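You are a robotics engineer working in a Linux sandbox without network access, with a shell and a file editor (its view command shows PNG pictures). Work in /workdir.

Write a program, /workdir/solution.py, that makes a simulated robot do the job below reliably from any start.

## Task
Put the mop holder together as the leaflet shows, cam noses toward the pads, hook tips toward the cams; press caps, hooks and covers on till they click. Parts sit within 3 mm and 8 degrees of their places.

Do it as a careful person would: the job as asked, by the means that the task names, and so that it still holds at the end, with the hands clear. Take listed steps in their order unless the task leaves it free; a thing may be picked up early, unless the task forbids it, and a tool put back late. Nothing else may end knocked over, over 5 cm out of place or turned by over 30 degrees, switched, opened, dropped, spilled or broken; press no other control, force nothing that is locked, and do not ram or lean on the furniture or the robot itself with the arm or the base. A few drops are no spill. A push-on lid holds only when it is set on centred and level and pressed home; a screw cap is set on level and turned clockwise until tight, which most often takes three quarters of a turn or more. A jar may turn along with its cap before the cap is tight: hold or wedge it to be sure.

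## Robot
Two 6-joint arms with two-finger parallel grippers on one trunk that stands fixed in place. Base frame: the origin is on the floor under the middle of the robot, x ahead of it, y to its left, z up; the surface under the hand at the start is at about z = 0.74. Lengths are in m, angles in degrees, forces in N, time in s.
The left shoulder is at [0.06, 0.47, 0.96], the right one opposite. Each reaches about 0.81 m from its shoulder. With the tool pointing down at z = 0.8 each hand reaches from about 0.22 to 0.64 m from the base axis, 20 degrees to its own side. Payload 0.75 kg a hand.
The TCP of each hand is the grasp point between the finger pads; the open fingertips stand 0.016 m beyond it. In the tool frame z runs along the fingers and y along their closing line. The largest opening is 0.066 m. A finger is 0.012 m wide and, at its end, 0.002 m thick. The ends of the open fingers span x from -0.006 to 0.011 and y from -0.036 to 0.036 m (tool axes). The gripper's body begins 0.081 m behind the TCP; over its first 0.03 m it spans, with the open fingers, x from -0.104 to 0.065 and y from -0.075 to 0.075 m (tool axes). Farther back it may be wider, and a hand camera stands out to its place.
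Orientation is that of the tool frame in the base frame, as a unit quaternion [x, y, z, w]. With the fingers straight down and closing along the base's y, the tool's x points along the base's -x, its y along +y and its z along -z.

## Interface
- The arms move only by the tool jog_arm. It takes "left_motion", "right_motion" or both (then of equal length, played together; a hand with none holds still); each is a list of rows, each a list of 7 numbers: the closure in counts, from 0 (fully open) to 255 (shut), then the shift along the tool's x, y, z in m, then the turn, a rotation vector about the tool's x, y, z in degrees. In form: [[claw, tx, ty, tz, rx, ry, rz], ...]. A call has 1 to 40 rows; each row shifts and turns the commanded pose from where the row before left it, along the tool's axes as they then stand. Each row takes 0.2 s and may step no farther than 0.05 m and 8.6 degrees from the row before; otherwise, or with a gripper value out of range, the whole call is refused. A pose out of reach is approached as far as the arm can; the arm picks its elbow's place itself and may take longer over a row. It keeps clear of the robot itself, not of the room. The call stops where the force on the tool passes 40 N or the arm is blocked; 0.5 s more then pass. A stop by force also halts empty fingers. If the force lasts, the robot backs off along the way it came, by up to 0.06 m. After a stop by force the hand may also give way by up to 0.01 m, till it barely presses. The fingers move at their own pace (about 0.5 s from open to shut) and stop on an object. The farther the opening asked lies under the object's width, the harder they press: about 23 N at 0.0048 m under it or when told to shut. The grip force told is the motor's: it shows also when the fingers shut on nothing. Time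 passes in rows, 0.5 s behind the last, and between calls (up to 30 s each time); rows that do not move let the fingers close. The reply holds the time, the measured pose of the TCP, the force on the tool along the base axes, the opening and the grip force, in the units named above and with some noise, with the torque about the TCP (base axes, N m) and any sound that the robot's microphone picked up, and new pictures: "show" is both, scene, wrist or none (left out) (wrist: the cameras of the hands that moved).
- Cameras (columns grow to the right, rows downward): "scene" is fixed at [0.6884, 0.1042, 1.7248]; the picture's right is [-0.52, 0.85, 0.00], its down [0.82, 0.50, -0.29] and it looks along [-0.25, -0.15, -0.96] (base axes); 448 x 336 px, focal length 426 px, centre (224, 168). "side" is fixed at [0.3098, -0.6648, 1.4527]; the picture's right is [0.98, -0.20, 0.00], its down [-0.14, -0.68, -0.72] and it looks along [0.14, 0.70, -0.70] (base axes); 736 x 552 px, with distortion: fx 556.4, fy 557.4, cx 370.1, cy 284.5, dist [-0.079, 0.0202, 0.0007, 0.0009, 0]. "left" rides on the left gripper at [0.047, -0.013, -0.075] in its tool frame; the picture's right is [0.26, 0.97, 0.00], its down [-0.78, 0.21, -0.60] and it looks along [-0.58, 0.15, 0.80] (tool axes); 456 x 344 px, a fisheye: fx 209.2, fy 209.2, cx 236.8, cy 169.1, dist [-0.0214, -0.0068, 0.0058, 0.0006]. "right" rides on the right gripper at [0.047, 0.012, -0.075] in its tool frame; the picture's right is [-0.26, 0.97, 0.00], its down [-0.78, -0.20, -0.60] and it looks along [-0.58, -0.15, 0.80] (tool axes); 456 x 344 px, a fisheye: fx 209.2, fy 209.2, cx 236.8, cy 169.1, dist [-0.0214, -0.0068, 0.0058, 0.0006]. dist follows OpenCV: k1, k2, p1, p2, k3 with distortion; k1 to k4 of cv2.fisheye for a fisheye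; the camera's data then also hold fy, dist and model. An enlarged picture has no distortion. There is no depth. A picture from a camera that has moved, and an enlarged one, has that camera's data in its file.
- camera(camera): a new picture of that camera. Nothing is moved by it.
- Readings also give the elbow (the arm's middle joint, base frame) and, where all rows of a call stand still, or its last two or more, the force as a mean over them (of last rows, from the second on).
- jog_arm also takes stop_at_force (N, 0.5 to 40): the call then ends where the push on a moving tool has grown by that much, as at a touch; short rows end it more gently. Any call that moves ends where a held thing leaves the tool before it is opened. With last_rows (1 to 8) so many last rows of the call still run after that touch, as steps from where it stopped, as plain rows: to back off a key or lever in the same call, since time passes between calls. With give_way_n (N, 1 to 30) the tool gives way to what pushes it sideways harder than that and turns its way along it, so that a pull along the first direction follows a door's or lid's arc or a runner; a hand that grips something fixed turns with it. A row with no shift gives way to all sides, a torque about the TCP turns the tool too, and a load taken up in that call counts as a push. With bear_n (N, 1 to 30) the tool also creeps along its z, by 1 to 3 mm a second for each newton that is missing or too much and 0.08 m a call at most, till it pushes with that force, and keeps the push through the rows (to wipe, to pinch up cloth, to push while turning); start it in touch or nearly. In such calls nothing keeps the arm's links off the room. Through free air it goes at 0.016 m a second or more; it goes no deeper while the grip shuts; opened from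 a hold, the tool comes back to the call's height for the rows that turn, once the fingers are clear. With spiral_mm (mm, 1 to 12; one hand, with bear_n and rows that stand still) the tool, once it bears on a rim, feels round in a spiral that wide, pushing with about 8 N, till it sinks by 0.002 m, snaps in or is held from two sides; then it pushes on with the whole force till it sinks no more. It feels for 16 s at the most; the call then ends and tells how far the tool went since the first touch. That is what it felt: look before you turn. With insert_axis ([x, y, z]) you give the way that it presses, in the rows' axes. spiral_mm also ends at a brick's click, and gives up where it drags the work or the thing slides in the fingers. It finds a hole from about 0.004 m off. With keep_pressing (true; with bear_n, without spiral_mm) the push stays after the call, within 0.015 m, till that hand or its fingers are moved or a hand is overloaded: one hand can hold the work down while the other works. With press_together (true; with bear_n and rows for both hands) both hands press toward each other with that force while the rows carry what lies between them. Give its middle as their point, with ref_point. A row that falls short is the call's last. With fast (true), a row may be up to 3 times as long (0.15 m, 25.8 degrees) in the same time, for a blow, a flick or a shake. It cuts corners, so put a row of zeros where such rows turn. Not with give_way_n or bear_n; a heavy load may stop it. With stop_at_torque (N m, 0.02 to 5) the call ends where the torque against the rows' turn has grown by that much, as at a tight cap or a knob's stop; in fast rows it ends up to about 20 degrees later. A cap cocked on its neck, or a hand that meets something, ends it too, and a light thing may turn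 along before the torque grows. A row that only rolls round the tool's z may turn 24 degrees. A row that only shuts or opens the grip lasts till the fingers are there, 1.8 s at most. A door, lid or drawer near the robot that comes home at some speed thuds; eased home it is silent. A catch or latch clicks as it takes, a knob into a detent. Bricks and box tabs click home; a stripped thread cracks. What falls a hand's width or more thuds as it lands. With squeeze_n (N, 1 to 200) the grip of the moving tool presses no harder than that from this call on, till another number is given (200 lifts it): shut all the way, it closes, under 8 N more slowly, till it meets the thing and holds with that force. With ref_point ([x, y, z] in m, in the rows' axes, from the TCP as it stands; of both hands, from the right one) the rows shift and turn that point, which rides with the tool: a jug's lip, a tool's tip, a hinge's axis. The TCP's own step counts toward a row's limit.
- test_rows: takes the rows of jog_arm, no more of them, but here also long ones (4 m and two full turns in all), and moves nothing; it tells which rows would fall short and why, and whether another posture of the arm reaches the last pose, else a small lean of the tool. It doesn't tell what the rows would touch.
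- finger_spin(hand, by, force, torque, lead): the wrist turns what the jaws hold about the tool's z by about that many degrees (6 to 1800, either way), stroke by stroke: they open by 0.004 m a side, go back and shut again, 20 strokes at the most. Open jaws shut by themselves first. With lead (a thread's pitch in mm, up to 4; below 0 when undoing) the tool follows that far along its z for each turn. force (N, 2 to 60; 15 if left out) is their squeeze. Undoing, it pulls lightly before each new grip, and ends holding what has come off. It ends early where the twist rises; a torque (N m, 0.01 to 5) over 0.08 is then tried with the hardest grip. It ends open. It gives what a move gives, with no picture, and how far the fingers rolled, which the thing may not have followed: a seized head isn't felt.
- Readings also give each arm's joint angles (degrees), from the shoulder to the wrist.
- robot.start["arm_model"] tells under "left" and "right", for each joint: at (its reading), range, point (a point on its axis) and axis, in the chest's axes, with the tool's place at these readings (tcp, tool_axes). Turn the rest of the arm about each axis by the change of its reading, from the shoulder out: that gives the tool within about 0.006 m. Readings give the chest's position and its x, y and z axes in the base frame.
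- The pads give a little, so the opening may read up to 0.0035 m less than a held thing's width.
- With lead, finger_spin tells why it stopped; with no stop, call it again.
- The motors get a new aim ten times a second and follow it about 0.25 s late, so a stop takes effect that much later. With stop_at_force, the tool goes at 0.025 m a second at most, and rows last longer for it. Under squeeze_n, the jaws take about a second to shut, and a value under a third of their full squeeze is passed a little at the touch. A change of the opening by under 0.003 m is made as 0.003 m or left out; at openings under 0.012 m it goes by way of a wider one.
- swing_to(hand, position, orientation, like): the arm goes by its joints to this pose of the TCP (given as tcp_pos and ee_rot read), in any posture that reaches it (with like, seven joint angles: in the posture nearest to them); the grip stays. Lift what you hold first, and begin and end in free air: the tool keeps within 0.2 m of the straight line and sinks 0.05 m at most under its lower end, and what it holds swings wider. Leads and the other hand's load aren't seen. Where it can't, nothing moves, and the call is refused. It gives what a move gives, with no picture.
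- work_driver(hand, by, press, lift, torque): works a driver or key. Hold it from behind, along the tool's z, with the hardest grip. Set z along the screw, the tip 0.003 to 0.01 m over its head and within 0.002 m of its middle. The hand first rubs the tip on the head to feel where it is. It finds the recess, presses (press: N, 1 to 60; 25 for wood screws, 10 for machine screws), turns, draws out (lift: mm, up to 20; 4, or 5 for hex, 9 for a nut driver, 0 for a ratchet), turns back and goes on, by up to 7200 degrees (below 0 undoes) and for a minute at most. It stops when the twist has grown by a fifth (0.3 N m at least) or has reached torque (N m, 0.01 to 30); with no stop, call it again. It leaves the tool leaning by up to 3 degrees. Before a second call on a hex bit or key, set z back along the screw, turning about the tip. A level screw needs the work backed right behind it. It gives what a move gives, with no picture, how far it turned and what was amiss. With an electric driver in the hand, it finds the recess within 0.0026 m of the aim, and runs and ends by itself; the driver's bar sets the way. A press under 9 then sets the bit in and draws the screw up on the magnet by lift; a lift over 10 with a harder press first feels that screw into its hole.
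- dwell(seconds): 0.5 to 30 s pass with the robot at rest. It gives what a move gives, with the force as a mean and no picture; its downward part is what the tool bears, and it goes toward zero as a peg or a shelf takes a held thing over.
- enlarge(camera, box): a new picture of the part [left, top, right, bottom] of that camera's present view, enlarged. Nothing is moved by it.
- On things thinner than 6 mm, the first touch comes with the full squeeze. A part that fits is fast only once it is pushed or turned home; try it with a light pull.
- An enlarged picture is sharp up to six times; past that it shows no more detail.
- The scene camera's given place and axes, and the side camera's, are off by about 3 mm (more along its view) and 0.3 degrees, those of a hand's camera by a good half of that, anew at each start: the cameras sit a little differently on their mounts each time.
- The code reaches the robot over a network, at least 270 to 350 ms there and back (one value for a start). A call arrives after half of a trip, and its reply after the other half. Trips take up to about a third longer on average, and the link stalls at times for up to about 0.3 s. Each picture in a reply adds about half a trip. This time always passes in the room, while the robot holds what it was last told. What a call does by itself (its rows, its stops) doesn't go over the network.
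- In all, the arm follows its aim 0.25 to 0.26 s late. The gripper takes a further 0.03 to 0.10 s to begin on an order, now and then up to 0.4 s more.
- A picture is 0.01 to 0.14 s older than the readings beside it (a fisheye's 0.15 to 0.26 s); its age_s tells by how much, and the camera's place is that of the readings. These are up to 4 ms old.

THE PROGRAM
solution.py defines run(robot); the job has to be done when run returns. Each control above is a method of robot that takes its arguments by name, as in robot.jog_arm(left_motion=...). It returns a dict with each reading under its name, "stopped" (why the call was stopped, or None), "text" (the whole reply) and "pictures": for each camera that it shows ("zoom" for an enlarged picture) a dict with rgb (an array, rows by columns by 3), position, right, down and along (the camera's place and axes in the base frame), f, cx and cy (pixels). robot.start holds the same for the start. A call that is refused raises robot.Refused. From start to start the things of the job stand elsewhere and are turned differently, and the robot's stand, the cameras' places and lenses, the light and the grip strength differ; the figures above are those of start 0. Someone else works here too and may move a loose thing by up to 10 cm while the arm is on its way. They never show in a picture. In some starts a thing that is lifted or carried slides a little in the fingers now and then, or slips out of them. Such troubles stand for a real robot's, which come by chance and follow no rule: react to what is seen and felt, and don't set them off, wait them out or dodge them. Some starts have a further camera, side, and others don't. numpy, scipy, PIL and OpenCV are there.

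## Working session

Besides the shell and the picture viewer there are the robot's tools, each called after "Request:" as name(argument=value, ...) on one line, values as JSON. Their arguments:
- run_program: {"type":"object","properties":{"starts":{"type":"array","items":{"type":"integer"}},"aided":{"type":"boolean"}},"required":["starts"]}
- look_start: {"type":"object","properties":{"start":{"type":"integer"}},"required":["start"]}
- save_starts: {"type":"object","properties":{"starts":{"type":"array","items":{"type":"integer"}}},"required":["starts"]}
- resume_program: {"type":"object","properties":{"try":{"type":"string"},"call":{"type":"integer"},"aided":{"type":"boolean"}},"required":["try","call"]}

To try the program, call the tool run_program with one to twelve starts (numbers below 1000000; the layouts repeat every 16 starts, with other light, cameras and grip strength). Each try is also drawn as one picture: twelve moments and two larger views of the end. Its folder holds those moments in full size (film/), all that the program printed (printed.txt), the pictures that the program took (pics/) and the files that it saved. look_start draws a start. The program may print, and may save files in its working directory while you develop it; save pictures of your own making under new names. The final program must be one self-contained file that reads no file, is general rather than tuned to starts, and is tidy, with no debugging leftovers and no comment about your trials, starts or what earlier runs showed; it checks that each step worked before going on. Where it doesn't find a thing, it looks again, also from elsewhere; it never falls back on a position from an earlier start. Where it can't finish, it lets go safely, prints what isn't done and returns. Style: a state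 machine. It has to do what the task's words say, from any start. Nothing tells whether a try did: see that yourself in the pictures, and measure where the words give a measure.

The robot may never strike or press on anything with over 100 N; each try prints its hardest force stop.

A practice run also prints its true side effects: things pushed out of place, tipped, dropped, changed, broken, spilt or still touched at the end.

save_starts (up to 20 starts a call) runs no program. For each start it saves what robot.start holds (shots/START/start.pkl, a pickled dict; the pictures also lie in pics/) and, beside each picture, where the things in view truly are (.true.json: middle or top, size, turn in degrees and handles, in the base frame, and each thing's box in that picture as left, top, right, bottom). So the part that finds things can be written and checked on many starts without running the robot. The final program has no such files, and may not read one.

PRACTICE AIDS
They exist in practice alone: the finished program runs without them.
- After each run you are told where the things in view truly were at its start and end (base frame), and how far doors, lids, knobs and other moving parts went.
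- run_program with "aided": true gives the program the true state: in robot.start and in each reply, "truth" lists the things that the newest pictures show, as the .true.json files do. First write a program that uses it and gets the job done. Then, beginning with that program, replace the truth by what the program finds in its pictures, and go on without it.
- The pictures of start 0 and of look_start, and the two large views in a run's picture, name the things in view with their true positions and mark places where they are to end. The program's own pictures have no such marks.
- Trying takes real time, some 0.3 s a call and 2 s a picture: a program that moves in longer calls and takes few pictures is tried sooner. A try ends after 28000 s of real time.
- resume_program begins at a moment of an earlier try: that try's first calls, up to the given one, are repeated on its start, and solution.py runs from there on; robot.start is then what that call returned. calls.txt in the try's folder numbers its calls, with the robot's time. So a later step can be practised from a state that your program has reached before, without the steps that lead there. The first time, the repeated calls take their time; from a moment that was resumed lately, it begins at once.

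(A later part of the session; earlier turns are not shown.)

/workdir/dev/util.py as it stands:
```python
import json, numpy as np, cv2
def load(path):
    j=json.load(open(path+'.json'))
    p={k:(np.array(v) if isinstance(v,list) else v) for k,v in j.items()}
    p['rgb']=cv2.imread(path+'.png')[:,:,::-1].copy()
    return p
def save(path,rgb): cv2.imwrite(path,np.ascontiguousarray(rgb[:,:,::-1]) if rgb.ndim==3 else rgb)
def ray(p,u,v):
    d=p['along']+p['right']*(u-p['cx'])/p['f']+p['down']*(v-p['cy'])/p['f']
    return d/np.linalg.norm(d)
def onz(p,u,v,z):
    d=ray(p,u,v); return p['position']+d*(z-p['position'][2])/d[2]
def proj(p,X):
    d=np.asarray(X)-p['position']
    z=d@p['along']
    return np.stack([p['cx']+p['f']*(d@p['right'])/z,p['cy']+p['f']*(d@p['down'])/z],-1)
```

View /workdir/pics/leaflet.png

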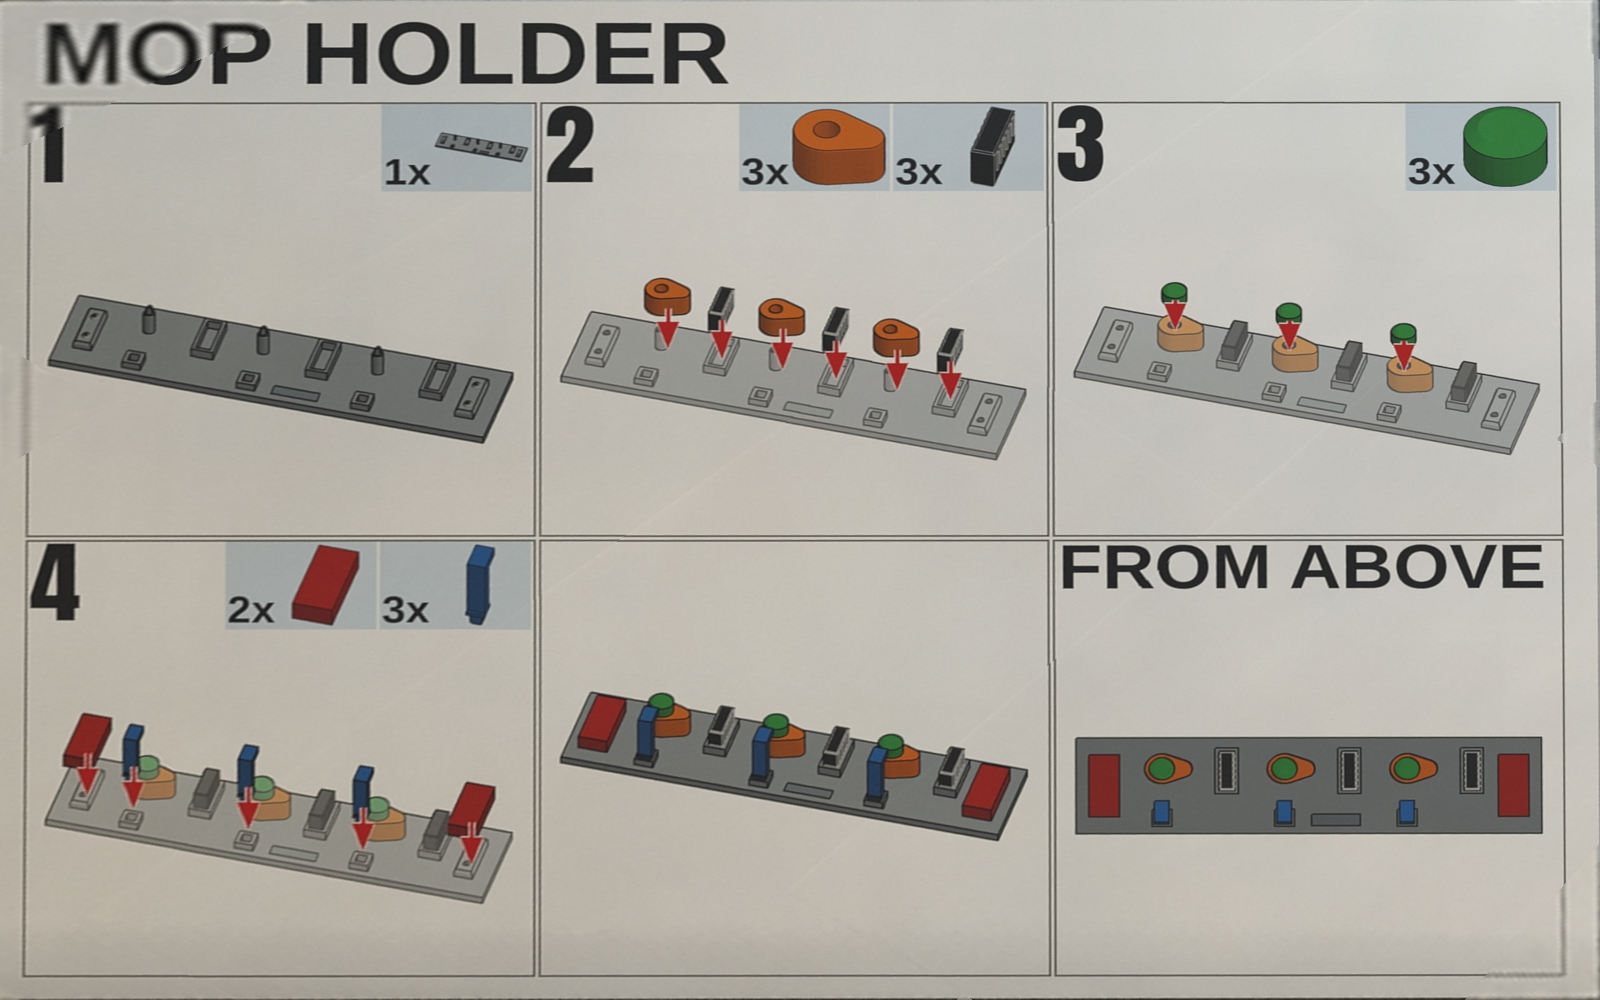

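```bash
cd /workdir; cat > solution.py <<'E'
import numpy as np, pickle, time
from scipy.spatial.transform import Rotation as Ro
LOG=[]
def strip(r):
    o={k:v for k,v in r.items() if k not in('pictures',)}
    o['pictures']={c:{a:b for a,b in p.items() if a!='rgb'} for c,p in r.get('pictures',{}).items()}
    return o
DOWN=np.diag([-1.,1,-1])
class Arm:
    def __init__(s,robot,side):
        s.robot=robot;s.side=side;s.r=robot.start
        s.p=np.array(s.r[side+'_tcp_pos']);s.R=Ro.from_quat(s.r[side+'_ee_rot']).as_matrix();s.claw=0
    def go(s,p,R=None,step=0.02,hold=0,tag='',**kw):
        R=s.R if R is None else R
        p=np.array(p,float)
        rv=Ro.from_matrix(s.R.T@R).as_rotvec(degrees=True)
        n=int(max(1,np.ceil(np.linalg.norm(p-s.p)/step),np.ceil(np.linalg.norm(rv)/7)))
        rows=[];Rc=s.R
        for i in range(n):
            rows.append([s.claw]+list(Rc.T@(p-s.p)/n)+list(rv/n)); Rc=Rc@Ro.from_rotvec(rv/n,degrees=True).as_matrix()
        rows+=[[s.claw,0,0,0,0,0,0]]*hold
        t=time.time()
        s.r=s.robot.jog_arm(**{s.side+'_motion':[[float(x) for x in r] for r in rows]},**kw)
        s.p=p;s.R=R
        LOG.append(dict(tag=tag,side=s.side,p=p,R=R,r=strip(s.r),dt=time.time()-t))
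        return s.r
def run(robot):
    L=Arm(robot,'left');Rr=Arm(robot,'right')
    for i in range(2): r=Rr.go(Rr.p,tag='zero')
    print(r['text'])
    L.go([0.3,0.35,1.0])
    r=Rr.go([0.53,-0.11,0.85],tag='big',show='wrist')
    print(r['text'])
    for i in range(3): r=Rr.go(Rr.p,tag='zero')
    r=Rr.go([0.53,-0.11,0.82],tag='big',show='wrist')
    r=robot.enlarge(camera='right',box=[137,69,337,269]);LOG.append(dict(tag='zoom',r=strip(r)));print(r['text'])
    r=robot.enlarge(camera='right',box=[187,119,287,219]);LOG.append(dict(tag='zoom',r=strip(r)));print(r['text'])
    r=robot.enlarge(camera='right',box=[77,9,397,329]);LOG.append(dict(tag='zoom',r=strip(r)));print(r['text'])
    r=robot.enlarge(camera='side',box=[340,200,540,400]);LOG.append(dict(tag='zoom',r=strip(r)));print(r['text'])
    r=Rr.go([0.53,-0.11,0.85],tag='big')
    for ax in range(3):
        for sg in [1]*8+[-1]*14+[1]*6:
            d=np.zeros(3);d[ax]=0.0015*sg
            Rr.go(Rr.p+d,tag='small%d'%ax)
    r=robot.dwell(seconds=5);LOG.append(dict(tag='dwell',side='right',p=Rr.p,R=Rr.R,r=strip(r),dt=0))
    print(robot.test_rows(right_motion=[[0,-0.15,0,0,0,0,0],[0,0,0.2,0,0,0,0]])['text'])
    pickle.dump(LOG,open('log.pkl','wb'))
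E
```

```text
(no output)
```

Request:
run_program(starts=[0], aided=true)

```text
start 0: the program ran to its end; ended at 109 s after 99 calls; force stops 0; side effects: none; picture: runs/004_start0/film.png
truly, at the start (base frame, m): grip cam middle [0.485, 0.183, 0.761], turned -45.0 degrees; grip pad middle [0.59, -0.184, 0.763], turned -173.0 degrees; grip cam middle [0.401, 0.224, 0.761], turned -130.0 degrees; grip pad middle [0.596, -0.283, 0.763], turned 92.0 degrees; grip cam middle [0.467, 0.245, 0.761], turned 149.0 degrees; grip pad middle [0.407, -0.172, 0.763], turned 36.0 degrees; cam cap middle [0.557, 0.243, 0.756], turned -50.0 degrees; cam cap middle [0.62, 0.232, 0.756], turned -45.0 degrees; cam cap middle [0.587, 0.059, 0.756], turned -146.0 degrees; tool hook middle [0.42, -0.235, 0.782], turned -90.0 degrees; tool hook middle [0.42, -0.295, 0.782], turned -90.0 degrees; tool hook middle [0.42, -0.355, 0.782], turned -90.0 degrees; screw cover middle [0.379, 0.32, 0.756], turned 97.0 degrees; screw cover middle [0.369, -0.245, 0.756], turned 12.0 degrees; mop holder work board middle [0.485, -0.055, 0.751], turned -90.0 degrees; holder rail middle [0.515, -0.055, 0.769], turned -90.0 degrees
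truly, at the end (base frame, m): grip cam middle [0.485, 0.183, 0.761], turned -45.0 degrees; grip pad middle [0.59, -0.184, 0.763], turned -173.0 degrees; grip cam middle [0.401, 0.224, 0.761], turned -130.0 degrees; grip pad middle [0.596, -0.283, 0.763], turned 92.0 degrees; grip cam middle [0.467, 0.245, 0.761], turned 149.0 degrees; grip pad middle [0.407, -0.172, 0.763], turned 36.0 degrees; cam cap middle [0.557, 0.243, 0.756], turned -50.0 degrees; cam cap middle [0.62, 0.232, 0.756], turned -45.0 degrees; cam cap middle [0.587, 0.059, 0.756], turned -146.0 degrees; tool hook middle [0.42, -0.235, 0.782], turned -90.0 degrees; tool hook middle [0.42, -0.295, 0.782], turned -90.0 degrees; tool hook middle [0.42, -0.355, 0.782], turned -90.0 degrees; screw cover middle [0.379, 0.32, 0.756], turned 97.0 degrees; screw cover middle [0.369, -0.245, 0.756], turned 12.0 degrees; holder rail middle [0.515, -0.055, 0.769], turned -90.0 degrees; mop holder work board middle [0.485, -0.055, 0.751], turned -90.0 degrees
clock: 1.9
left_tcp_pos: [0.3019, 0.1835, 1.0714]
left_ee_rot: [0.002, 1.0, 0.005, -0.005]
left_contact_force: [0.5, -0.6, 0.4]
left_mean force: [0.61, -1.39, 1.08]
left_torque: [0.0, -0.05, 0.02]
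left_finger_gap: 0.066
left_finger_force: 0.0
left_joint angles: [49.8, 3.6, 0.0, 83.4, 0.1, 93.8, 49.5]
left_elbow: [0.1108, 0.4099, 1.2559]
right_tcp_pos: [0.3203, -0.1473, 1.0542]
right_ee_rot: [-0.002, 1.0, -0.006, -0.005]
right_contact_force: [1.1, 2.4, 2.7]
right_mean force: [1.36, 1.86, 1.6]
right_torque: [-0.15, -0.01, -0.02]
right_finger_gap: 0.066
right_finger_force: 0.0
right_joint angles: [51.1, 11.5, 0.0, 76.3, 0.0, 93.2, 50.8]
right_elbow: [0.134, -0.3779, 1.2419]
right joints allow a turn about the tool's z of: [120.0, -220.0]
chest position: [-0.0, 0.0, 0.9599]
chest axes: [[1.0, 0.0, 0.0], [0.0, 1.0, 0.0], [0.0, 0.0, 1.0]]
clock: 8.6
left_tcp_pos: [0.2996, 0.348, 0.9996]
left_ee_rot: [0.002, 1.0, 0.004, -0.01]
left_contact_force: [5.8, -3.7, 2.6]
left_torque: [0.14, 0.21, 0.0]
left_finger_gap: 0.066
left_finger_force: 0.1
left_joint angles: [26.9, -14.8, 0.0, 117.6, 0.1, 78.6, 26.6]
left_elbow: [0.043, 0.4789, 1.265]
right_tcp_pos: [0.5298, -0.109, 0.8491]
right_ee_rot: [-0.001, 1.0, -0.006, -0.009]
right_contact_force: [-11.4, -8.9, 0.6]
right_torque: [0.03, -0.19, -0.03]
right_finger_gap: 0.066
right_finger_force: 0.0
right_joint angles: [37.5, 65.1, 0.0, 21.7, 0.1, 94.4, 37.4]
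right_elbow: [0.2959, -0.289, 1.0321]
right joints allow a turn about the tool's z of: [130.0, -210.0]
chest position: [-0.0, 0.0, 0.9599]
chest axes: [[1.0, 0.0, 0.0], [0.0, 1.0, 0.0], [0.0, 0.0, 1.0]]
1.89 times; it has an f, cx and cy of its own
4.37 times; it has an f, cx and cy of its own
0.77 times; it has an f, cx and cy of its own
2.73 times; it has an f, cx and cy of its own
right hand would fall short: row 1, 2 (row 1: joint 2 at its end (1 is at the shoulder); short by 0.137 m and 0.0 degrees; no clear posture reaches the last pose from here)
```

```bash
cd /workdir; ls runs/004_start0 runs/004_start0/pics; head -60 runs/004_start0/printed.txt
```

```text
runs/004_start0:
calls.txt
film
film.png
log.pkl
pics
printed.txt
solution.py

runs/004_start0/pics:
000_left.json
000_left.png
000_right.json
000_right.png
000_scene.json
000_scene.png
000_side.json
000_side.png
004_right.json
004_right.png
009_right.json
009_right.png
010_zoom.json
010_zoom.png
011_zoom.json
011_zoom.png
013_zoom.json
013_zoom.png
014_zoom.json
014_zoom.png
clock: 1.9
left_tcp_pos: [0.3019, 0.1835, 1.0714]
left_ee_rot: [0.002, 1.0, 0.005, -0.005]
left_contact_force: [0.5, -0.6, 0.4]
left_mean force: [0.61, -1.39, 1.08]
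left_torque: [0.0, -0.05, 0.02]
left_finger_gap: 0.066
left_finger_force: 0.0
left_joint angles: [49.8, 3.6, 0.0, 83.4, 0.1, 93.8, 49.5]
left_elbow: [0.1108, 0.4099, 1.2559]
right_tcp_pos: [0.3203, -0.1473, 1.0542]
right_ee_rot: [-0.002, 1.0, -0.006, -0.005]
right_contact_force: [1.1, 2.4, 2.7]
right_mean force: [1.36, 1.86, 1.6]
right_torque: [-0.15, -0.01, -0.02]
right_finger_gap: 0.066
right_finger_force: 0.0
right_joint angles: [51.1, 11.5, 0.0, 76.3, 0.0, 93.2, 50.8]
right_elbow: [0.134, -0.3779, 1.2419]
right joints allow a turn about the tool's z of: [120.0, -220.0]
chest position: [-0.0, 0.0, 0.9599]
chest axes: [[1.0, 0.0, 0.0], [0.0, 1.0, 0.0], [0.0, 0.0, 1.0]]
clock: 8.6
left_tcp_pos: [0.2996, 0.348, 0.9996]
left_ee_rot: [0.002, 1.0, 0.004, -0.01]
left_contact_force: [5.8, -3.7, 2.6]
left_torque: [0.14, 0.21, 0.0]
left_finger_gap: 0.066
left_finger_force: 0.1
left_joint angles: [26.9, -14.8, 0.0, 117.6, 0.1, 78.6, 26.6]
left_elbow: [0.043, 0.4789, 1.265]
right_tcp_pos: [0.5298, -0.109, 0.8491]
right_ee_rot: [-0.001, 1.0, -0.006, -0.009]
right_contact_force: [-11.4, -8.9, 0.6]
right_torque: [0.03, -0.19, -0.03]
right_finger_gap: 0.066
right_finger_force: 0.0
right_joint angles: [37.5, 65.1, 0.0, 21.7, 0.1, 94.4, 37.4]
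right_elbow: [0.2959, -0.289, 1.0321]
right joints allow a turn about the tool's z of: [130.0, -210.0]
chest position: [-0.0, 0.0, 0.9599]
chest axes: [[1.0, 0.0, 0.0], [0.0, 1.0, 0.0], [0.0, 0.0, 1.0]]
1.89 times; it has an f, cx and cy of its own
4.37 times; it has an f, cx and cy of its own
0.77 times; it has an f, cx and cy of its own
2.73 times; it has an f, cx and cy of its own
right hand would fall short: row 1, 2 (row 1: joint 2 at its end (1 is at the shoulder); short by 0.137 m and 0.0 degrees; no clear posture reaches the last pose from here)
```

```bash
cd /workdir/dev; cat >> util.py <<'E'
def montage(paths,out,cols=3,h=456):
    ims=[cv2.imread(p) if isinstance(p,str) else p[:,:,::-1] for p in paths]
    ims=[cv2.resize(i,(int(i.shape[1]*h/i.shape[0]),h),interpolation=cv2.INTER_CUBIC if i.shape[0]<h else cv2.INTER_AREA) for i in ims]
    w=max(i.shape[1] for i in ims);rows=(len(ims)+cols-1)//cols
    W=np.zeros((rows*h,cols*w,3),np.uint8)
    for k,i in enumerate(ims):
        if isinstance(paths[k],str): cv2.putText(i,paths[k].split('/')[-1][:-4],(3,14),0,0.5,(0,255,255),1)
        W[k//cols*h:k//cols*h+h,k%cols*w:k%cols*w+i.shape[1]]=i
    cv2.imwrite(out,W)
E
python3 -c "
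from util import *
import pickle
from scipy.spatial.transform import Rotation as Ro
np.set_printoptions(precision=2,suppress=True,linewidth=200)
d='../runs/004_start0/pics/'
montage([d+x+'.png' for x in ['004_right','009_right','010_zoom','011_zoom','013_zoom','014_zoom']],'../pics/m.png')
for l in pickle.load(open('../runs/004_start0/log.pkl','rb')):
    if l['tag']=='zoom': print(l['r']['pictures']);continue
    s=l['side'];r=l['r']
    print(l['tag'],r['clock'],l['p']*1000,(np.array(r[s+'_tcp_pos'])-l['p'])*1000,(Ro.from_quat(r[s+'_ee_rot'])*Ro.from_matrix(l['R'].T)).as_rotvec(degrees=True),r[s+'_contact_force'])
"
```

```text
zero 0.9 [ 320.3 -147.3 1054.2] [0. 0. 0.] [-0.    0.11 -0.  ] [1.6, 1.5, 1.8]
zero 1.9 [ 320.3 -147.3 1054.2] [0. 0. 0.] [-0.    0.11 -0.  ] [1.1, 2.4, 2.7]
 4.8 [ 300.  350. 1000.] [-0.1 -2.1 -0.1] [-0.11  0.57  0.12] [6.4, -4.2, 2.5]
big 8.6 [ 530. -110.  850.] [-0.2  1.  -0.9] [-0.    0.57 -0.12] [-11.4, -8.9, 0.6]
zero 9.7 [ 530. -110.  850.] [0.6 1.7 0.9] [ 0.34  0.23 -0.12] [2.9, 2.4, 2.3]
zero 10.7 [ 530. -110.  850.] [0.6 1.7 0.9] [ 0.34  0.23 -0.12] [2.9, 2.4, 2.2]
zero 11.8 [ 530. -110.  850.] [0.6 1.7 0.9] [ 0.34  0.23 -0.12] [2.9, 3.1, 2.5]
big 13.0 [ 530. -110.  820.] [0.9 2.1 3.7] [ 0.34  0.11 -0.12] [-2.2, -0.8, 2.5]
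{'zoom': {'position': array([ 0.48, -0.09,  0.9 ]), 'right': array([ 0.25,  0.97, -0.01]), 'down': array([ 0.78, -0.2 ,  0.59]), 'along': array([ 0.57, -0.16, -0.81]), 'f': 395.6, 'cx': 227.2, 'cy': 228.1, 'age_s': 0.237}}
{'zoom': {'position': array([ 0.48, -0.09,  0.9 ]), 'right': array([ 0.25,  0.97, -0.01]), 'down': array([ 0.78, -0.2 ,  0.59]), 'along': array([ 0.57, -0.16, -0.81]), 'f': 914.8, 'cx': 227.0, 'cy': 228.1, 'age_s': 0.218}}
{'zoom': {'position': array([ 0.48, -0.09,  0.9 ]), 'right': array([ 0.25,  0.97, -0.01]), 'down': array([ 0.78, -0.2 ,  0.59]), 'along': array([ 0.57, -0.16, -0.81]), 'f': 160.3, 'cx': 227.3, 'cy': 228.1, 'age_s': 0.22}}
{'zoom': {'position': array([ 0.31, -0.66,  1.45]), 'right': array([ 0.98, -0.2 ,  0.  ]), 'down': array([-0.14, -0.68, -0.72]), 'along': array([ 0.14,  0.7 , -0.7 ]), 'f': 1519.6, 'cx': 175.0, 'cy': 232.5, 'age_s': 0.037}}
big 16.2 [ 530. -110.  850.] [-0.5  0.8 -8.9] [-0.35  0.92 -0.12] [-5.2, -3.8, -1.6]
small0 17.2 [ 531.5 -110.   850. ] [-0.5  2.9  0.9] [ 0.23  0.34 -0.  ] [-9.2, -7.6, 1.1]
small0 18.2 [ 533. -110.  850.] [-0.4  2.3  0.6] [ 0.23  0.23 -0.  ] [-6.8, -4.8, -0.1]
small0 19.3 [ 534.5 -110.   850. ] [-1.5  1.5  0.7] [ 0.23  0.23 -0.  ] [-6.8, -5.1, 0.7]
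small0 20.3 [ 536. -110.  850.] [-1.7  0.6  0.1] [ 0.23  0.34 -0.12] [-5.6, -3.4, 1.7]
small0 21.4 [ 537.5 -110.   850. ] [-3.   0.7  0.2] [ 0.23  0.23 -0.12] [-3.9, -3.1, 0.6]
small0 22.5 [ 539. -110.  850.] [-4.6  0.7 -0.1] [ 0.23  0.34 -0.  ] [-3.8, -2.7, 0.8]
small0 23.5 [ 540.5 -110.   850. ] [-6.1  0.6 -0.1] [ 0.23  0.34 -0.  ] [-4.3, -2.0, 1.1]
small0 24.6 [ 542. -110.  850.] [-7.6  0.6 -0.1] [ 0.23  0.34 -0.  ] [-3.5, -2.6, 1.2]
small0 25.6 [ 540.5 -110.   850. ] [ -8.5  -1.  -13.9] [-0.58  1.37 -0.01] [5.0, 3.9, -4.1]
small0 26.6 [ 539. -110.  850.] [ -8.7  -3.1 -17.3] [-0.81  1.6  -0.01] [14.1, 10.6, -2.5]
small0 27.6 [ 537.5 -110.   850. ] [ -7.8  -3.4 -16.9] [-0.81  1.6  -0.01] [15.2, 10.1, -1.9]
small0 28.6 [ 536. -110.  850.] [ -7.5  -4.3 -16.7] [-0.69  1.49 -0.01] [16.7, 12.2, -2.5]
small0 29.6 [ 534.5 -110.   850. ] [ -7.3  -4.6 -16.2] [-0.81  1.6  -0.01] [17.5, 13.6, -1.9]
small0 30.6 [ 533. -110.  850.] [ -7.3  -4.9 -16.8] [-0.81  1.6  -0.01] [18.3, 14.3, -1.4]
small0 31.7 [ 531.5 -110.   850. ] [ -7.8  -4.4 -15.9] [-0.69  1.6  -0.01] [17.8, 14.2, -1.1]
small0 32.7 [ 530. -110.  850.] [ -7.6  -4.4 -16.1] [-0.69  1.6  -0.01] [18.6, 13.8, -1.9]
small0 33.7 [ 528.5 -110.   850. ] [ -7.5  -4.7 -16.7] [-0.81  1.6  -0.01] [17.5, 13.2, -2.2]
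small0 34.7 [ 527. -110.  850.] [ -7.5  -5.3 -16.4] [-0.8   1.49 -0.01] [17.0, 13.7, -1.6]
small0 35.8 [ 525.5 -110.   850. ] [ -7.8  -4.5 -16.1] [-0.69  1.6  -0.01] [17.2, 13.9, -1.1]
small0 36.8 [ 524. -110.  850.] [ -7.5  -5.1 -16.1] [-0.69  1.6  -0.01] [17.8, 14.0, -1.7]
small0 37.8 [ 522.5 -110.   850. ] [ -7.8  -4.3 -15.8] [-0.8   1.49 -0.01] [18.2, 13.8, -2.0]
small0 38.9 [ 521. -110.  850.] [ -6.6  -4.4 -15.7] [-0.8   1.49 -0.01] [17.9, 13.5, -2.0]
small0 39.9 [ 522.5 -110.   850. ] [ -8.1  -4.4 -15.7] [-0.8   1.49 -0.01] [10.0, 7.9, -2.3]
small0 41.0 [ 524. -110.  850.] [ -8.7  -3.5 -14.4] [-0.58  1.37 -0.01] [-3.1, -2.1, -3.5]
small0 42.0 [ 525.5 -110.   850. ] [-8.4 -2.2 -9.2] [-0.35  1.03 -0.  ] [-6.8, -5.3, -2.5]
small0 43.0 [ 527. -110.  850.] [-7.5 -1.4 -4. ] [-0.    0.57 -0.  ] [-11.9, -8.0, -0.3]
small0 44.1 [ 528.5 -110.   850. ] [-7.6 -0.6 -0.5] [ 0.23  0.34 -0.  ] [-14.5, -9.8, -0.2]
small0 45.1 [ 530. -110.  850.] [-7.5 -1.1 -0.4] [ 0.23  0.34 -0.  ] [-14.0, -11.3, -0.6]
small1 46.1 [ 530.  -108.5  850. ] [-6.7 -1.9 -0.4] [ 0.23  0.34 -0.  ] [-14.4, -11.5, -1.6]
small1 47.1 [ 530. -107.  850.] [-5.8 -2.9 -0.4] [ 0.23  0.23 -0.  ] [-14.5, -10.7, -0.7]
small1 48.2 [ 530.  -105.5  850. ] [-5.6 -3.3 -0.3] [ 0.23  0.34 -0.  ] [-14.2, -10.6, -0.8]
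small1 49.2 [ 530. -104.  850.] [-5.6 -3.  -0.6] [ 0.23  0.34 -0.  ] [-14.5, -10.3, -0.3]
small1 50.2 [ 530.  -102.5  850. ] [-5.  -3.7 -0.4] [ 0.23  0.34 -0.  ] [-13.6, -11.1, -1.5]
small1 51.3 [ 530. -101.  850.] [-4.7 -3.7 -0.5] [ 0.23  0.23 -0.  ] [-13.4, -10.1, -0.4]
small1 52.3 [530.  -99.5 850. ] [-6.  -3.1 -0.5] [0.23 0.34 0.11] [-13.4, -10.1, -0.7]
small1 53.3 [530. -98. 850.] [-5.2 -3.5 -0.6] [ 0.23  0.34 -0.  ] [-10.5, -10.0, -0.3]
small1 54.3 [530.  -99.5 850. ] [-5.3 -1.9 -0.6] [ 0.23  0.34 -0.  ] [-11.3, -9.3, -0.3]
small1 55.4 [ 530. -101.  850.] [-6.5 -1.3 -4.2] [-0.    0.69 -0.  ] [6.5, 5.5, 1.8]
small1 56.4 [ 530.  -102.5  850. ] [-7.8 -0.9 -8.5] [-0.35  0.92 -0.  ] [10.1, 8.3, 0.5]
small1 57.4 [ 530. -104.  850.] [ -9.6  -2.1 -16.1] [-0.69  1.49 -0.01] [15.9, 12.3, -1.7]
small1 58.4 [ 530.  -105.5  850. ] [ -9.6  -1.8 -16.7] [-0.81  1.6  -0.01] [17.4, 13.9, -2.2]
small1 59.6 [ 530. -107.  850.] [ -9.1  -2.3 -17.6] [-0.81  1.6  -0.01] [17.0, 13.4, -1.7]
small1 60.6 [ 530.  -108.5  850. ] [ -9.5  -1.5 -16.5] [-0.69  1.49 -0.01] [17.7, 14.0, -1.8]
small1 61.6 [ 530. -110.  850.] [ -8.9  -1.7 -16.8] [-0.69  1.49 -0.01] [17.7, 13.6, -1.4]
small1 62.8 [ 530.  -111.5  850. ] [ -9.3  -1.9 -17. ] [-0.81  1.6  -0.01] [18.1, 13.8, -1.9]
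small1 63.8 [ 530. -113.  850.] [ -9.3  -1.2 -16.1] [-0.81  1.6  -0.01] [17.2, 14.7, -2.9]
small1 64.8 [ 530.  -114.5  850. ] [ -9.   -2.5 -16.2] [-0.81  1.6  -0.01] [18.8, 14.2, -1.9]
small1 65.8 [ 530. -116.  850.] [ -9.4  -1.4 -15.9] [-0.69  1.49 -0.01] [17.7, 14.0, -2.0]
small1 66.9 [ 530.  -117.5  850. ] [ -9.2  -1.6 -16.2] [-0.69  1.49 -0.01] [17.7, 14.0, -1.9]
small1 67.9 [ 530. -119.  850.] [ -9.3  -1.7 -15.7] [-0.69  1.49 -0.01] [18.1, 13.5, -1.8]
small1 68.9 [ 530.  -117.5  850. ] [ -9.3  -3.2 -15.7] [-0.69  1.49 -0.01] [10.7, 9.5, -2.3]
small1 70.0 [ 530. -116.  850.] [ -8.   -4.  -14.2] [-0.58  1.37 -0.01] [-2.6, -2.6, -3.8]
small1 71.0 [ 530.  -114.5  850. ] [ -7.4  -4.3 -11.6] [-0.46  1.14 -0.01] [-5.5, -4.8, -1.8]
small1 72.0 [ 530. -113.  850.] [-7.3 -4.8 -9.2] [-0.35  0.92 -0.  ] [-7.5, -6.0, -1.7]
small1 73.0 [ 530.  -111.5  850. ] [-6.4 -3.3 -3.5] [-0.    0.57  0.11] [-11.9, -9.3, -0.7]
small1 74.0 [ 530. -110.  850.] [-5.6 -3.4 -0.4] [ 0.23  0.34 -0.  ] [-14.4, -11.1, -0.4]
small2 75.0 [ 530.  -110.   851.5] [-5.6 -3.4 -1.9] [ 0.23  0.34 -0.  ] [-9.3, -6.9, -0.6]
small2 76.2 [ 530. -110.  853.] [-5.  -3.1 -0.5] [ 0.23  0.34 -0.  ] [-13.1, -10.1, -1.1]
small2 77.2 [ 530.  -110.   854.5] [-5.  -3.1 -2. ] [ 0.23  0.34 -0.  ] [-11.0, -8.6, -1.2]
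small2 78.2 [ 530. -110.  856.] [-5.6 -3.4 -2.6] [ 0.11  0.46 -0.  ] [-13.5, -9.4, -1.6]
small2 79.2 [ 530.  -110.   857.5] [-5.6 -2.6 -1.1] [ 0.23  0.34 -0.  ] [-11.0, -7.4, -0.3]
small2 80.2 [ 530. -110.  859.] [-5.8 -2.7 -2.6] [ 0.11  0.46 -0.  ] [-10.6, -8.2, -1.0]
small2 81.3 [ 530.  -110.   860.5] [-6.  -2.9 -4.1] [ 0.11  0.46 -0.  ] [-7.6, -5.6, -1.3]
small2 82.3 [ 530. -110.  862.] [-5.3 -2.4 -1.1] [ 0.23  0.34 -0.  ] [-12.9, -11.1, -0.5]
small2 83.3 [ 530.  -110.   860.5] [-5.3 -2.4  0.4] [ 0.23  0.34 -0.  ] [-7.4, -7.3, 0.3]
small2 84.3 [ 530. -110.  859.] [-5.  -2.2  1.9] [ 0.23  0.23 -0.  ] [-0.2, -0.3, 1.0]
small2 85.4 [ 530.  -110.   857.5] [-5.2 -2.2  0.8] [ 0.23  0.34 -0.  ] [0.0, -0.6, 2.3]
small2 86.5 [ 530. -110.  856.] [-5.2 -2.2  2.3] [ 0.23  0.34 -0.  ] [-4.9, -3.5, 1.4]
small2 87.5 [ 530.  -110.   854.5] [-4.4 -1.5  3.9] [ 0.46  0.   -0.  ] [0.1, 0.5, 3.7]
small2 88.5 [ 530. -110.  853.] [-4.4 -1.5  4.8] [ 0.46  0.   -0.  ] [1.4, 0.4, 3.9]
small2 89.5 [ 530.  -110.   851.5] [-4.1 -1.4  4.7] [ 0.46  0.   -0.  ] [1.3, 0.4, 3.8]
small2 90.6 [ 530. -110.  850.] [-5.1 -1.8  1.7] [ 0.23  0.23 -0.  ] [3.2, 2.8, 2.6]
small2 91.7 [ 530.  -110.   848.5] [-5.4 -2.5  0.6] [ 0.23  0.23 -0.  ] [0.2, 0.4, 1.6]
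small2 92.8 [ 530. -110.  847.] [-5.4 -2.5  2.1] [ 0.23  0.23 -0.  ] [-1.4, -2.1, 2.2]
small2 93.8 [ 530.  -110.   845.5] [-4.8 -1.8  4. ] [ 0.34  0.   -0.  ] [0.7, 1.1, 2.5]
small2 94.8 [ 530. -110.  844.] [-4.6 -1.9  4.4] [ 0.34  0.   -0.  ] [2.3, 0.9, 3.6]
small2 95.8 [ 530.  -110.   842.5] [-4.4 -1.3  4.1] [ 0.46  0.   -0.  ] [1.8, 1.1, 2.5]
small2 96.8 [ 530. -110.  841.] [-5.  -2.   3.4] [ 0.34  0.12 -0.  ] [-1.0, -0.1, 3.7]
small2 97.9 [ 530.  -110.   842.5] [-4.9 -1.9  1.9] [ 0.34  0.12 -0.  ] [1.3, 1.5, 2.0]
small2 98.9 [ 530. -110.  844.] [-4.9 -1.9  0.4] [ 0.34  0.12 -0.  ] [-1.7, -1.2, 1.7]
small2 99.9 [ 530.  -110.   845.5] [-5.4 -2.3 -1.1] [ 0.23  0.23 -0.  ] [-6.6, -5.6, 0.1]
small2 100.9 [ 530. -110.  847.] [-6.1 -2.8 -2.8] [ 0.11  0.46 -0.  ] [-12.9, -10.4, -1.1]
small2 101.9 [ 530.  -110.   848.5] [-5.8 -2.7 -1.8] [ 0.11  0.46 -0.  ] [-12.2, -10.1, -1.1]
small2 103.0 [ 530. -110.  850.] [-5.3 -2.4 -1.7] [ 0.23  0.46 -0.  ] [-12.6, -10.0, -0.7]
dwell 108.8 [ 530. -110.  850.] [-5.3 -2.4 -1.6] [ 0.23  0.46 -0.  ] [-13.4, -10.3, -0.4]
```

View /workdir/pics/m.png

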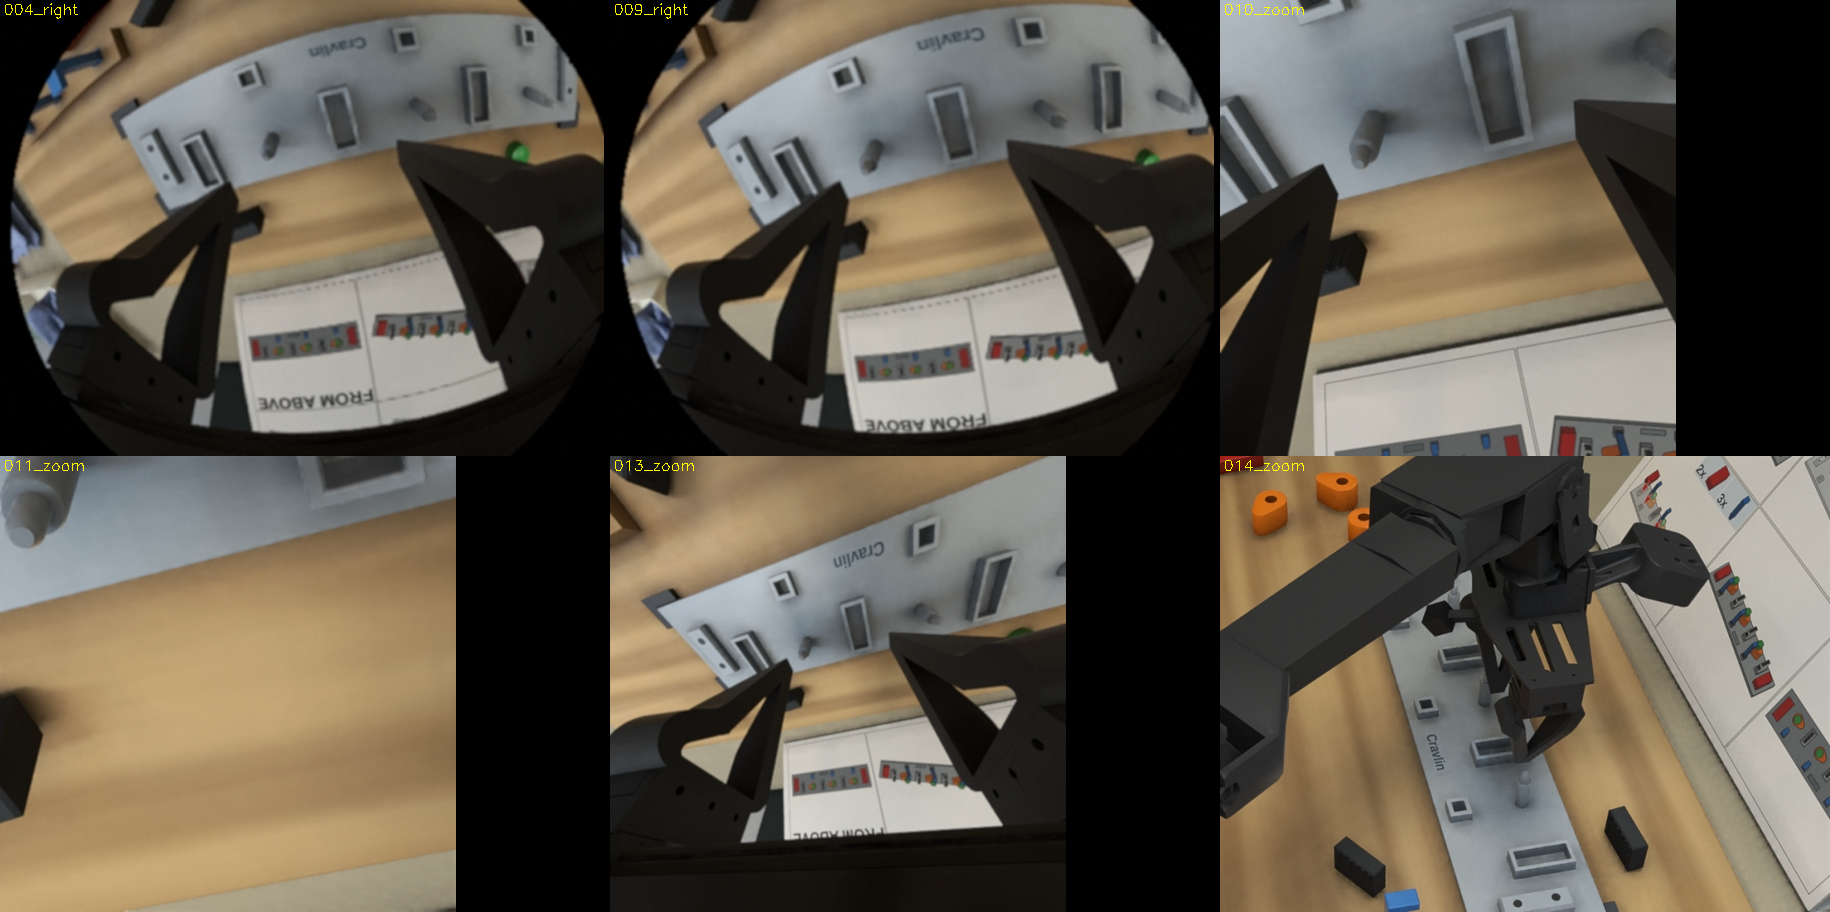

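```bash
cd /workdir/dev; cat > kin.py <<'E'
import numpy as np
from scipy.spatial.transform import Rotation as Ro
def fk_model(m,q):
    T=np.eye(4)
    for i in range(7):
        a=np.array(m['axis'][i])
        if not a.any(): continue
        R=Ro.from_rotvec(a/np.linalg.norm(a)*np.radians(q[i]-m['at'][i])).as_matrix();p=np.array(m['point'][i])
        A=np.eye(4);A[:3,:3]=R;A[:3,3]=p-R@p;T=T@A
        yield T,i
E
python3 -c "
from kin import *
import pickle
np.set_printoptions(precision=4,suppress=True,linewidth=200)
for s in (0,4,9):
  d=pickle.load(open(f'../shots/{s}/start.pkl','rb'))
  for side in ('left','right'):
    m=d['arm_model'][side]
    o=[]
    for T,i in fk_model(m,np.zeros(7)):
        o.append(str((T[:3,:3]@m['point'][i]+T[:3,3]))+str((T[:3,:3]@m['axis'][i]).round(0)))
    print(side,' '.join(o));print('   tcp',T[:3,:3]@m['tcp']+T[:3,3],(np.array(m['tool_axes'])@T[:3,:3].T).ravel(), d['chest axes'])
"
python3 -c "
from util import *
import pickle
d='../runs/002_start0/pics/'
montage([d+'%03d_zoom.png'%i for i in range(7,12)],'../pics/m.png',h=450)
L=[l for l in pickle.load(open('../runs/004_start0/log.pkl','rb')) if l['tag'] in('small2',)]
for l in L: print(l['r']['right_joint angles'],l['r']['right_elbow'],l['r']['right_tcp_pos'])
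"
```

```text
left [ 0.06    0.47   -0.0481][ 0.  0. -1.] [0.06 0.47 0.  ][-0.  1. -0.] [0.1195 0.47   0.3   ][-0.  1. -0.] [0.1195 0.47   0.5   ][ 0. -0. -1.] [0.1195 0.47   0.6   ][0. 1. 0.] [0.1195 0.47   0.7047][-0.  0. -1.]
   tcp [0.1195 0.4701 0.7997] [ 1.     -0.0008  0.0008  0.0008  1.      0.     -0.0008 -0.      1.    ] [[1.0, 0.0, 0.0], [0.0, 1.0, 0.0], [0.0, 0.0, 1.0]]
right [ 0.06  -0.47  -0.048][0. 0. 1.] [ 0.06 -0.47  0.  ][ 0.  1. -0.] [ 0.1196 -0.47    0.3   ][ 0.  1. -0.] [ 0.1196 -0.47    0.5   ][0. 0. 1.] [ 0.1197 -0.47    0.6   ][0. 1. 0.] [ 0.1196 -0.47    0.7047][-0.  0.  1.]
   tcp [ 0.1195 -0.47    0.7997] [ 1.      0.0006  0.0008 -0.0007  1.      0.     -0.0009  0.      1.    ] [[1.0, 0.0, 0.0], [0.0, 1.0, 0.0], [0.0, 0.0, 1.0]]
left [ 0.06   0.47  -0.048][ 0.  0. -1.] [0.06 0.47 0.  ][-0.  1.  0.] [0.1195 0.47   0.3   ][-0.  1.  0.] [0.1195 0.47   0.5   ][-0.  0. -1.] [0.1195 0.47   0.6   ][-0.  1.  0.] [0.1196 0.47   0.7047][-0.  0. -1.]
   tcp [0.1195 0.47   0.7997] [ 1.     -0.0007  0.0006  0.0008  1.     -0.     -0.0006 -0.      1.    ] [[1.0, 0.0004, 0.0], [-0.0004, 1.0, 0.0], [0.0, 0.0, 1.0]]
right [ 0.06   -0.47   -0.0481][0. 0. 1.] [ 0.06 -0.47  0.  ][-0.  1.  0.] [ 0.1196 -0.47    0.3001][-0.  1.  0.] [ 0.1196 -0.47    0.5   ][0. 0. 1.] [ 0.1196 -0.47    0.6   ][-0.  1. -0.] [ 0.1196 -0.47    0.7048][-0. -0.  1.]
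   tcp [ 0.1196 -0.47    0.7997] [ 1.      0.001   0.0008 -0.001   1.      0.0001 -0.0008 -0.      1.    ] [[1.0, 0.0004, 0.0], [-0.0004, 1.0, 0.0], [0.0, 0.0, 1.0]]
left [ 0.06   0.47  -0.048][ 0.  0. -1.] [0.06 0.47 0.  ][0. 1. 0.] [0.1195 0.47   0.3   ][0. 1. 0.] [0.1194 0.47   0.5001][ 0. -0. -1.] [0.1194 0.47   0.6   ][0. 1. 0.] [0.1194 0.47   0.7048][ 0.  0. -1.]
   tcp [0.1193 0.47   0.7999] [ 1.     -0.001   0.0009  0.0009  1.      0.     -0.0009 -0.      1.    ] [[1.0, 0.0, 0.0], [0.0, 1.0, 0.0], [0.0, 0.0, 1.0]]
right [ 0.06   -0.47   -0.0481][0. 0. 1.] [ 0.06 -0.47  0.  ][ 0.  1. -0.] [ 0.1195 -0.47    0.3   ][ 0.  1. -0.] [ 0.1195 -0.47    0.5   ][ 0. -0.  1.] [ 0.1195 -0.47    0.6   ][0. 1. 0.] [ 0.1195 -0.4701  0.7047][-0. -0.  1.]
   tcp [ 0.1195 -0.47    0.7997] [ 1.      0.0007  0.0008 -0.0007  1.      0.     -0.0008 -0.0001  1.    ] [[1.0, 0.0, 0.0], [0.0, 1.0, 0.0], [0.0, 0.0, 1.0]]
[37.5, 59.6, 0.0, 32.4, 0.1, 88.9, 37.2] [0.289, -0.2938, 1.0599] [0.5244, -0.1134, 0.8496]
[37.5, 59.9, 0.0, 31.3, 0.1, 89.7, 37.2] [0.2901, -0.2939, 1.0591] [0.525, -0.1131, 0.8525]
[37.5, 59.9, 0.0, 31.3, 0.1, 89.7, 37.2] [0.2901, -0.2939, 1.0591] [0.525, -0.1131, 0.8525]
[37.5, 60.0, 0.0, 31.1, 0.1, 90.1, 37.2] [0.2901, -0.2939, 1.0591] [0.5244, -0.1134, 0.8534]
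[37.6, 60.0, 0.0, 30.4, 0.1, 90.6, 37.3] [0.2901, -0.293, 1.0579] [0.5244, -0.1126, 0.8564]
[37.6, 60.0, 0.0, 30.4, 0.1, 90.7, 37.3] [0.2901, -0.293, 1.0579] [0.5242, -0.1127, 0.8564]
[37.6, 60.0, 0.0, 30.4, 0.1, 90.8, 37.3] [0.2901, -0.293, 1.0579] [0.524, -0.1129, 0.8564]
[37.6, 60.2, 0.0, 29.3, 0.1, 91.6, 37.3] [0.2901, -0.293, 1.0579] [0.5247, -0.1124, 0.8609]
[37.6, 60.1, 0.0, 29.3, 0.1, 91.5, 37.3] [0.2901, -0.293, 1.0579] [0.5247, -0.1124, 0.8609]
[37.6, 60.1, 0.0, 29.5, 0.1, 91.3, 37.3] [0.2901, -0.293, 1.0579] [0.525, -0.1122, 0.8609]
[37.6, 60.0, 0.0, 30.0, 0.1, 90.9, 37.3] [0.2901, -0.293, 1.0579] [0.5248, -0.1122, 0.8583]
[37.6, 60.0, 0.0, 30.0, 0.1, 90.9, 37.3] [0.2901, -0.293, 1.0579] [0.5248, -0.1122, 0.8583]
[37.6, 60.0, 0.0, 30.1, 0.1, 90.5, 37.3] [0.2901, -0.2941, 1.0591] [0.5256, -0.1115, 0.8584]
[37.6, 60.0, 0.0, 30.2, 0.1, 90.3, 37.3] [0.2901, -0.2941, 1.0591] [0.5256, -0.1115, 0.8578]
[37.6, 60.1, 0.0, 30.2, 0.1, 90.2, 37.3] [0.29, -0.293, 1.058] [0.5259, -0.1114, 0.8562]
[37.6, 60.0, 0.0, 31.3, 0.1, 89.5, 37.3] [0.29, -0.293, 1.058] [0.5249, -0.1118, 0.8517]
[37.6, 60.0, 0.0, 31.8, 0.1, 89.1, 37.3] [0.29, -0.293, 1.058] [0.5246, -0.1125, 0.8491]
[37.6, 60.0, 0.0, 31.8, 0.1, 89.1, 37.3] [0.29, -0.293, 1.058] [0.5246, -0.1125, 0.8491]
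[37.6, 60.0, 0.0, 31.8, 0.1, 88.8, 37.3] [0.29, -0.294, 1.059] [0.5252, -0.1118, 0.8495]
[37.6, 60.0, 0.0, 32.1, 0.1, 88.5, 37.3] [0.2889, -0.294, 1.0589] [0.5254, -0.1119, 0.8484]
[37.6, 60.1, 0.0, 32.2, 0.1, 88.3, 37.3] [0.29, -0.2931, 1.058] [0.5256, -0.1113, 0.8466]
[37.6, 60.1, 0.0, 32.6, 0.1, 88.0, 37.3] [0.29, -0.2931, 1.058] [0.525, -0.112, 0.8444]
[37.6, 60.1, 0.0, 32.6, 0.1, 88.0, 37.3] [0.29, -0.2931, 1.058] [0.5251, -0.1119, 0.8444]
[37.6, 60.1, 0.0, 32.6, 0.1, 88.0, 37.3] [0.29, -0.2931, 1.058] [0.5251, -0.1119, 0.8444]
[37.6, 60.1, 0.0, 32.5, 0.1, 88.2, 37.3] [0.29, -0.2931, 1.058] [0.5246, -0.1123, 0.8444]
[37.6, 60.1, 0.0, 32.5, 0.1, 88.5, 37.3] [0.29, -0.2931, 1.058] [0.5239, -0.1128, 0.8442]
[37.6, 60.2, 0.0, 31.9, 0.1, 89.0, 37.3] [0.2901, -0.2929, 1.0571] [0.5242, -0.1127, 0.8467]
[37.6, 60.2, 0.0, 31.5, 0.1, 89.3, 37.3] [0.2901, -0.2929, 1.0571] [0.5247, -0.1124, 0.8483]
```

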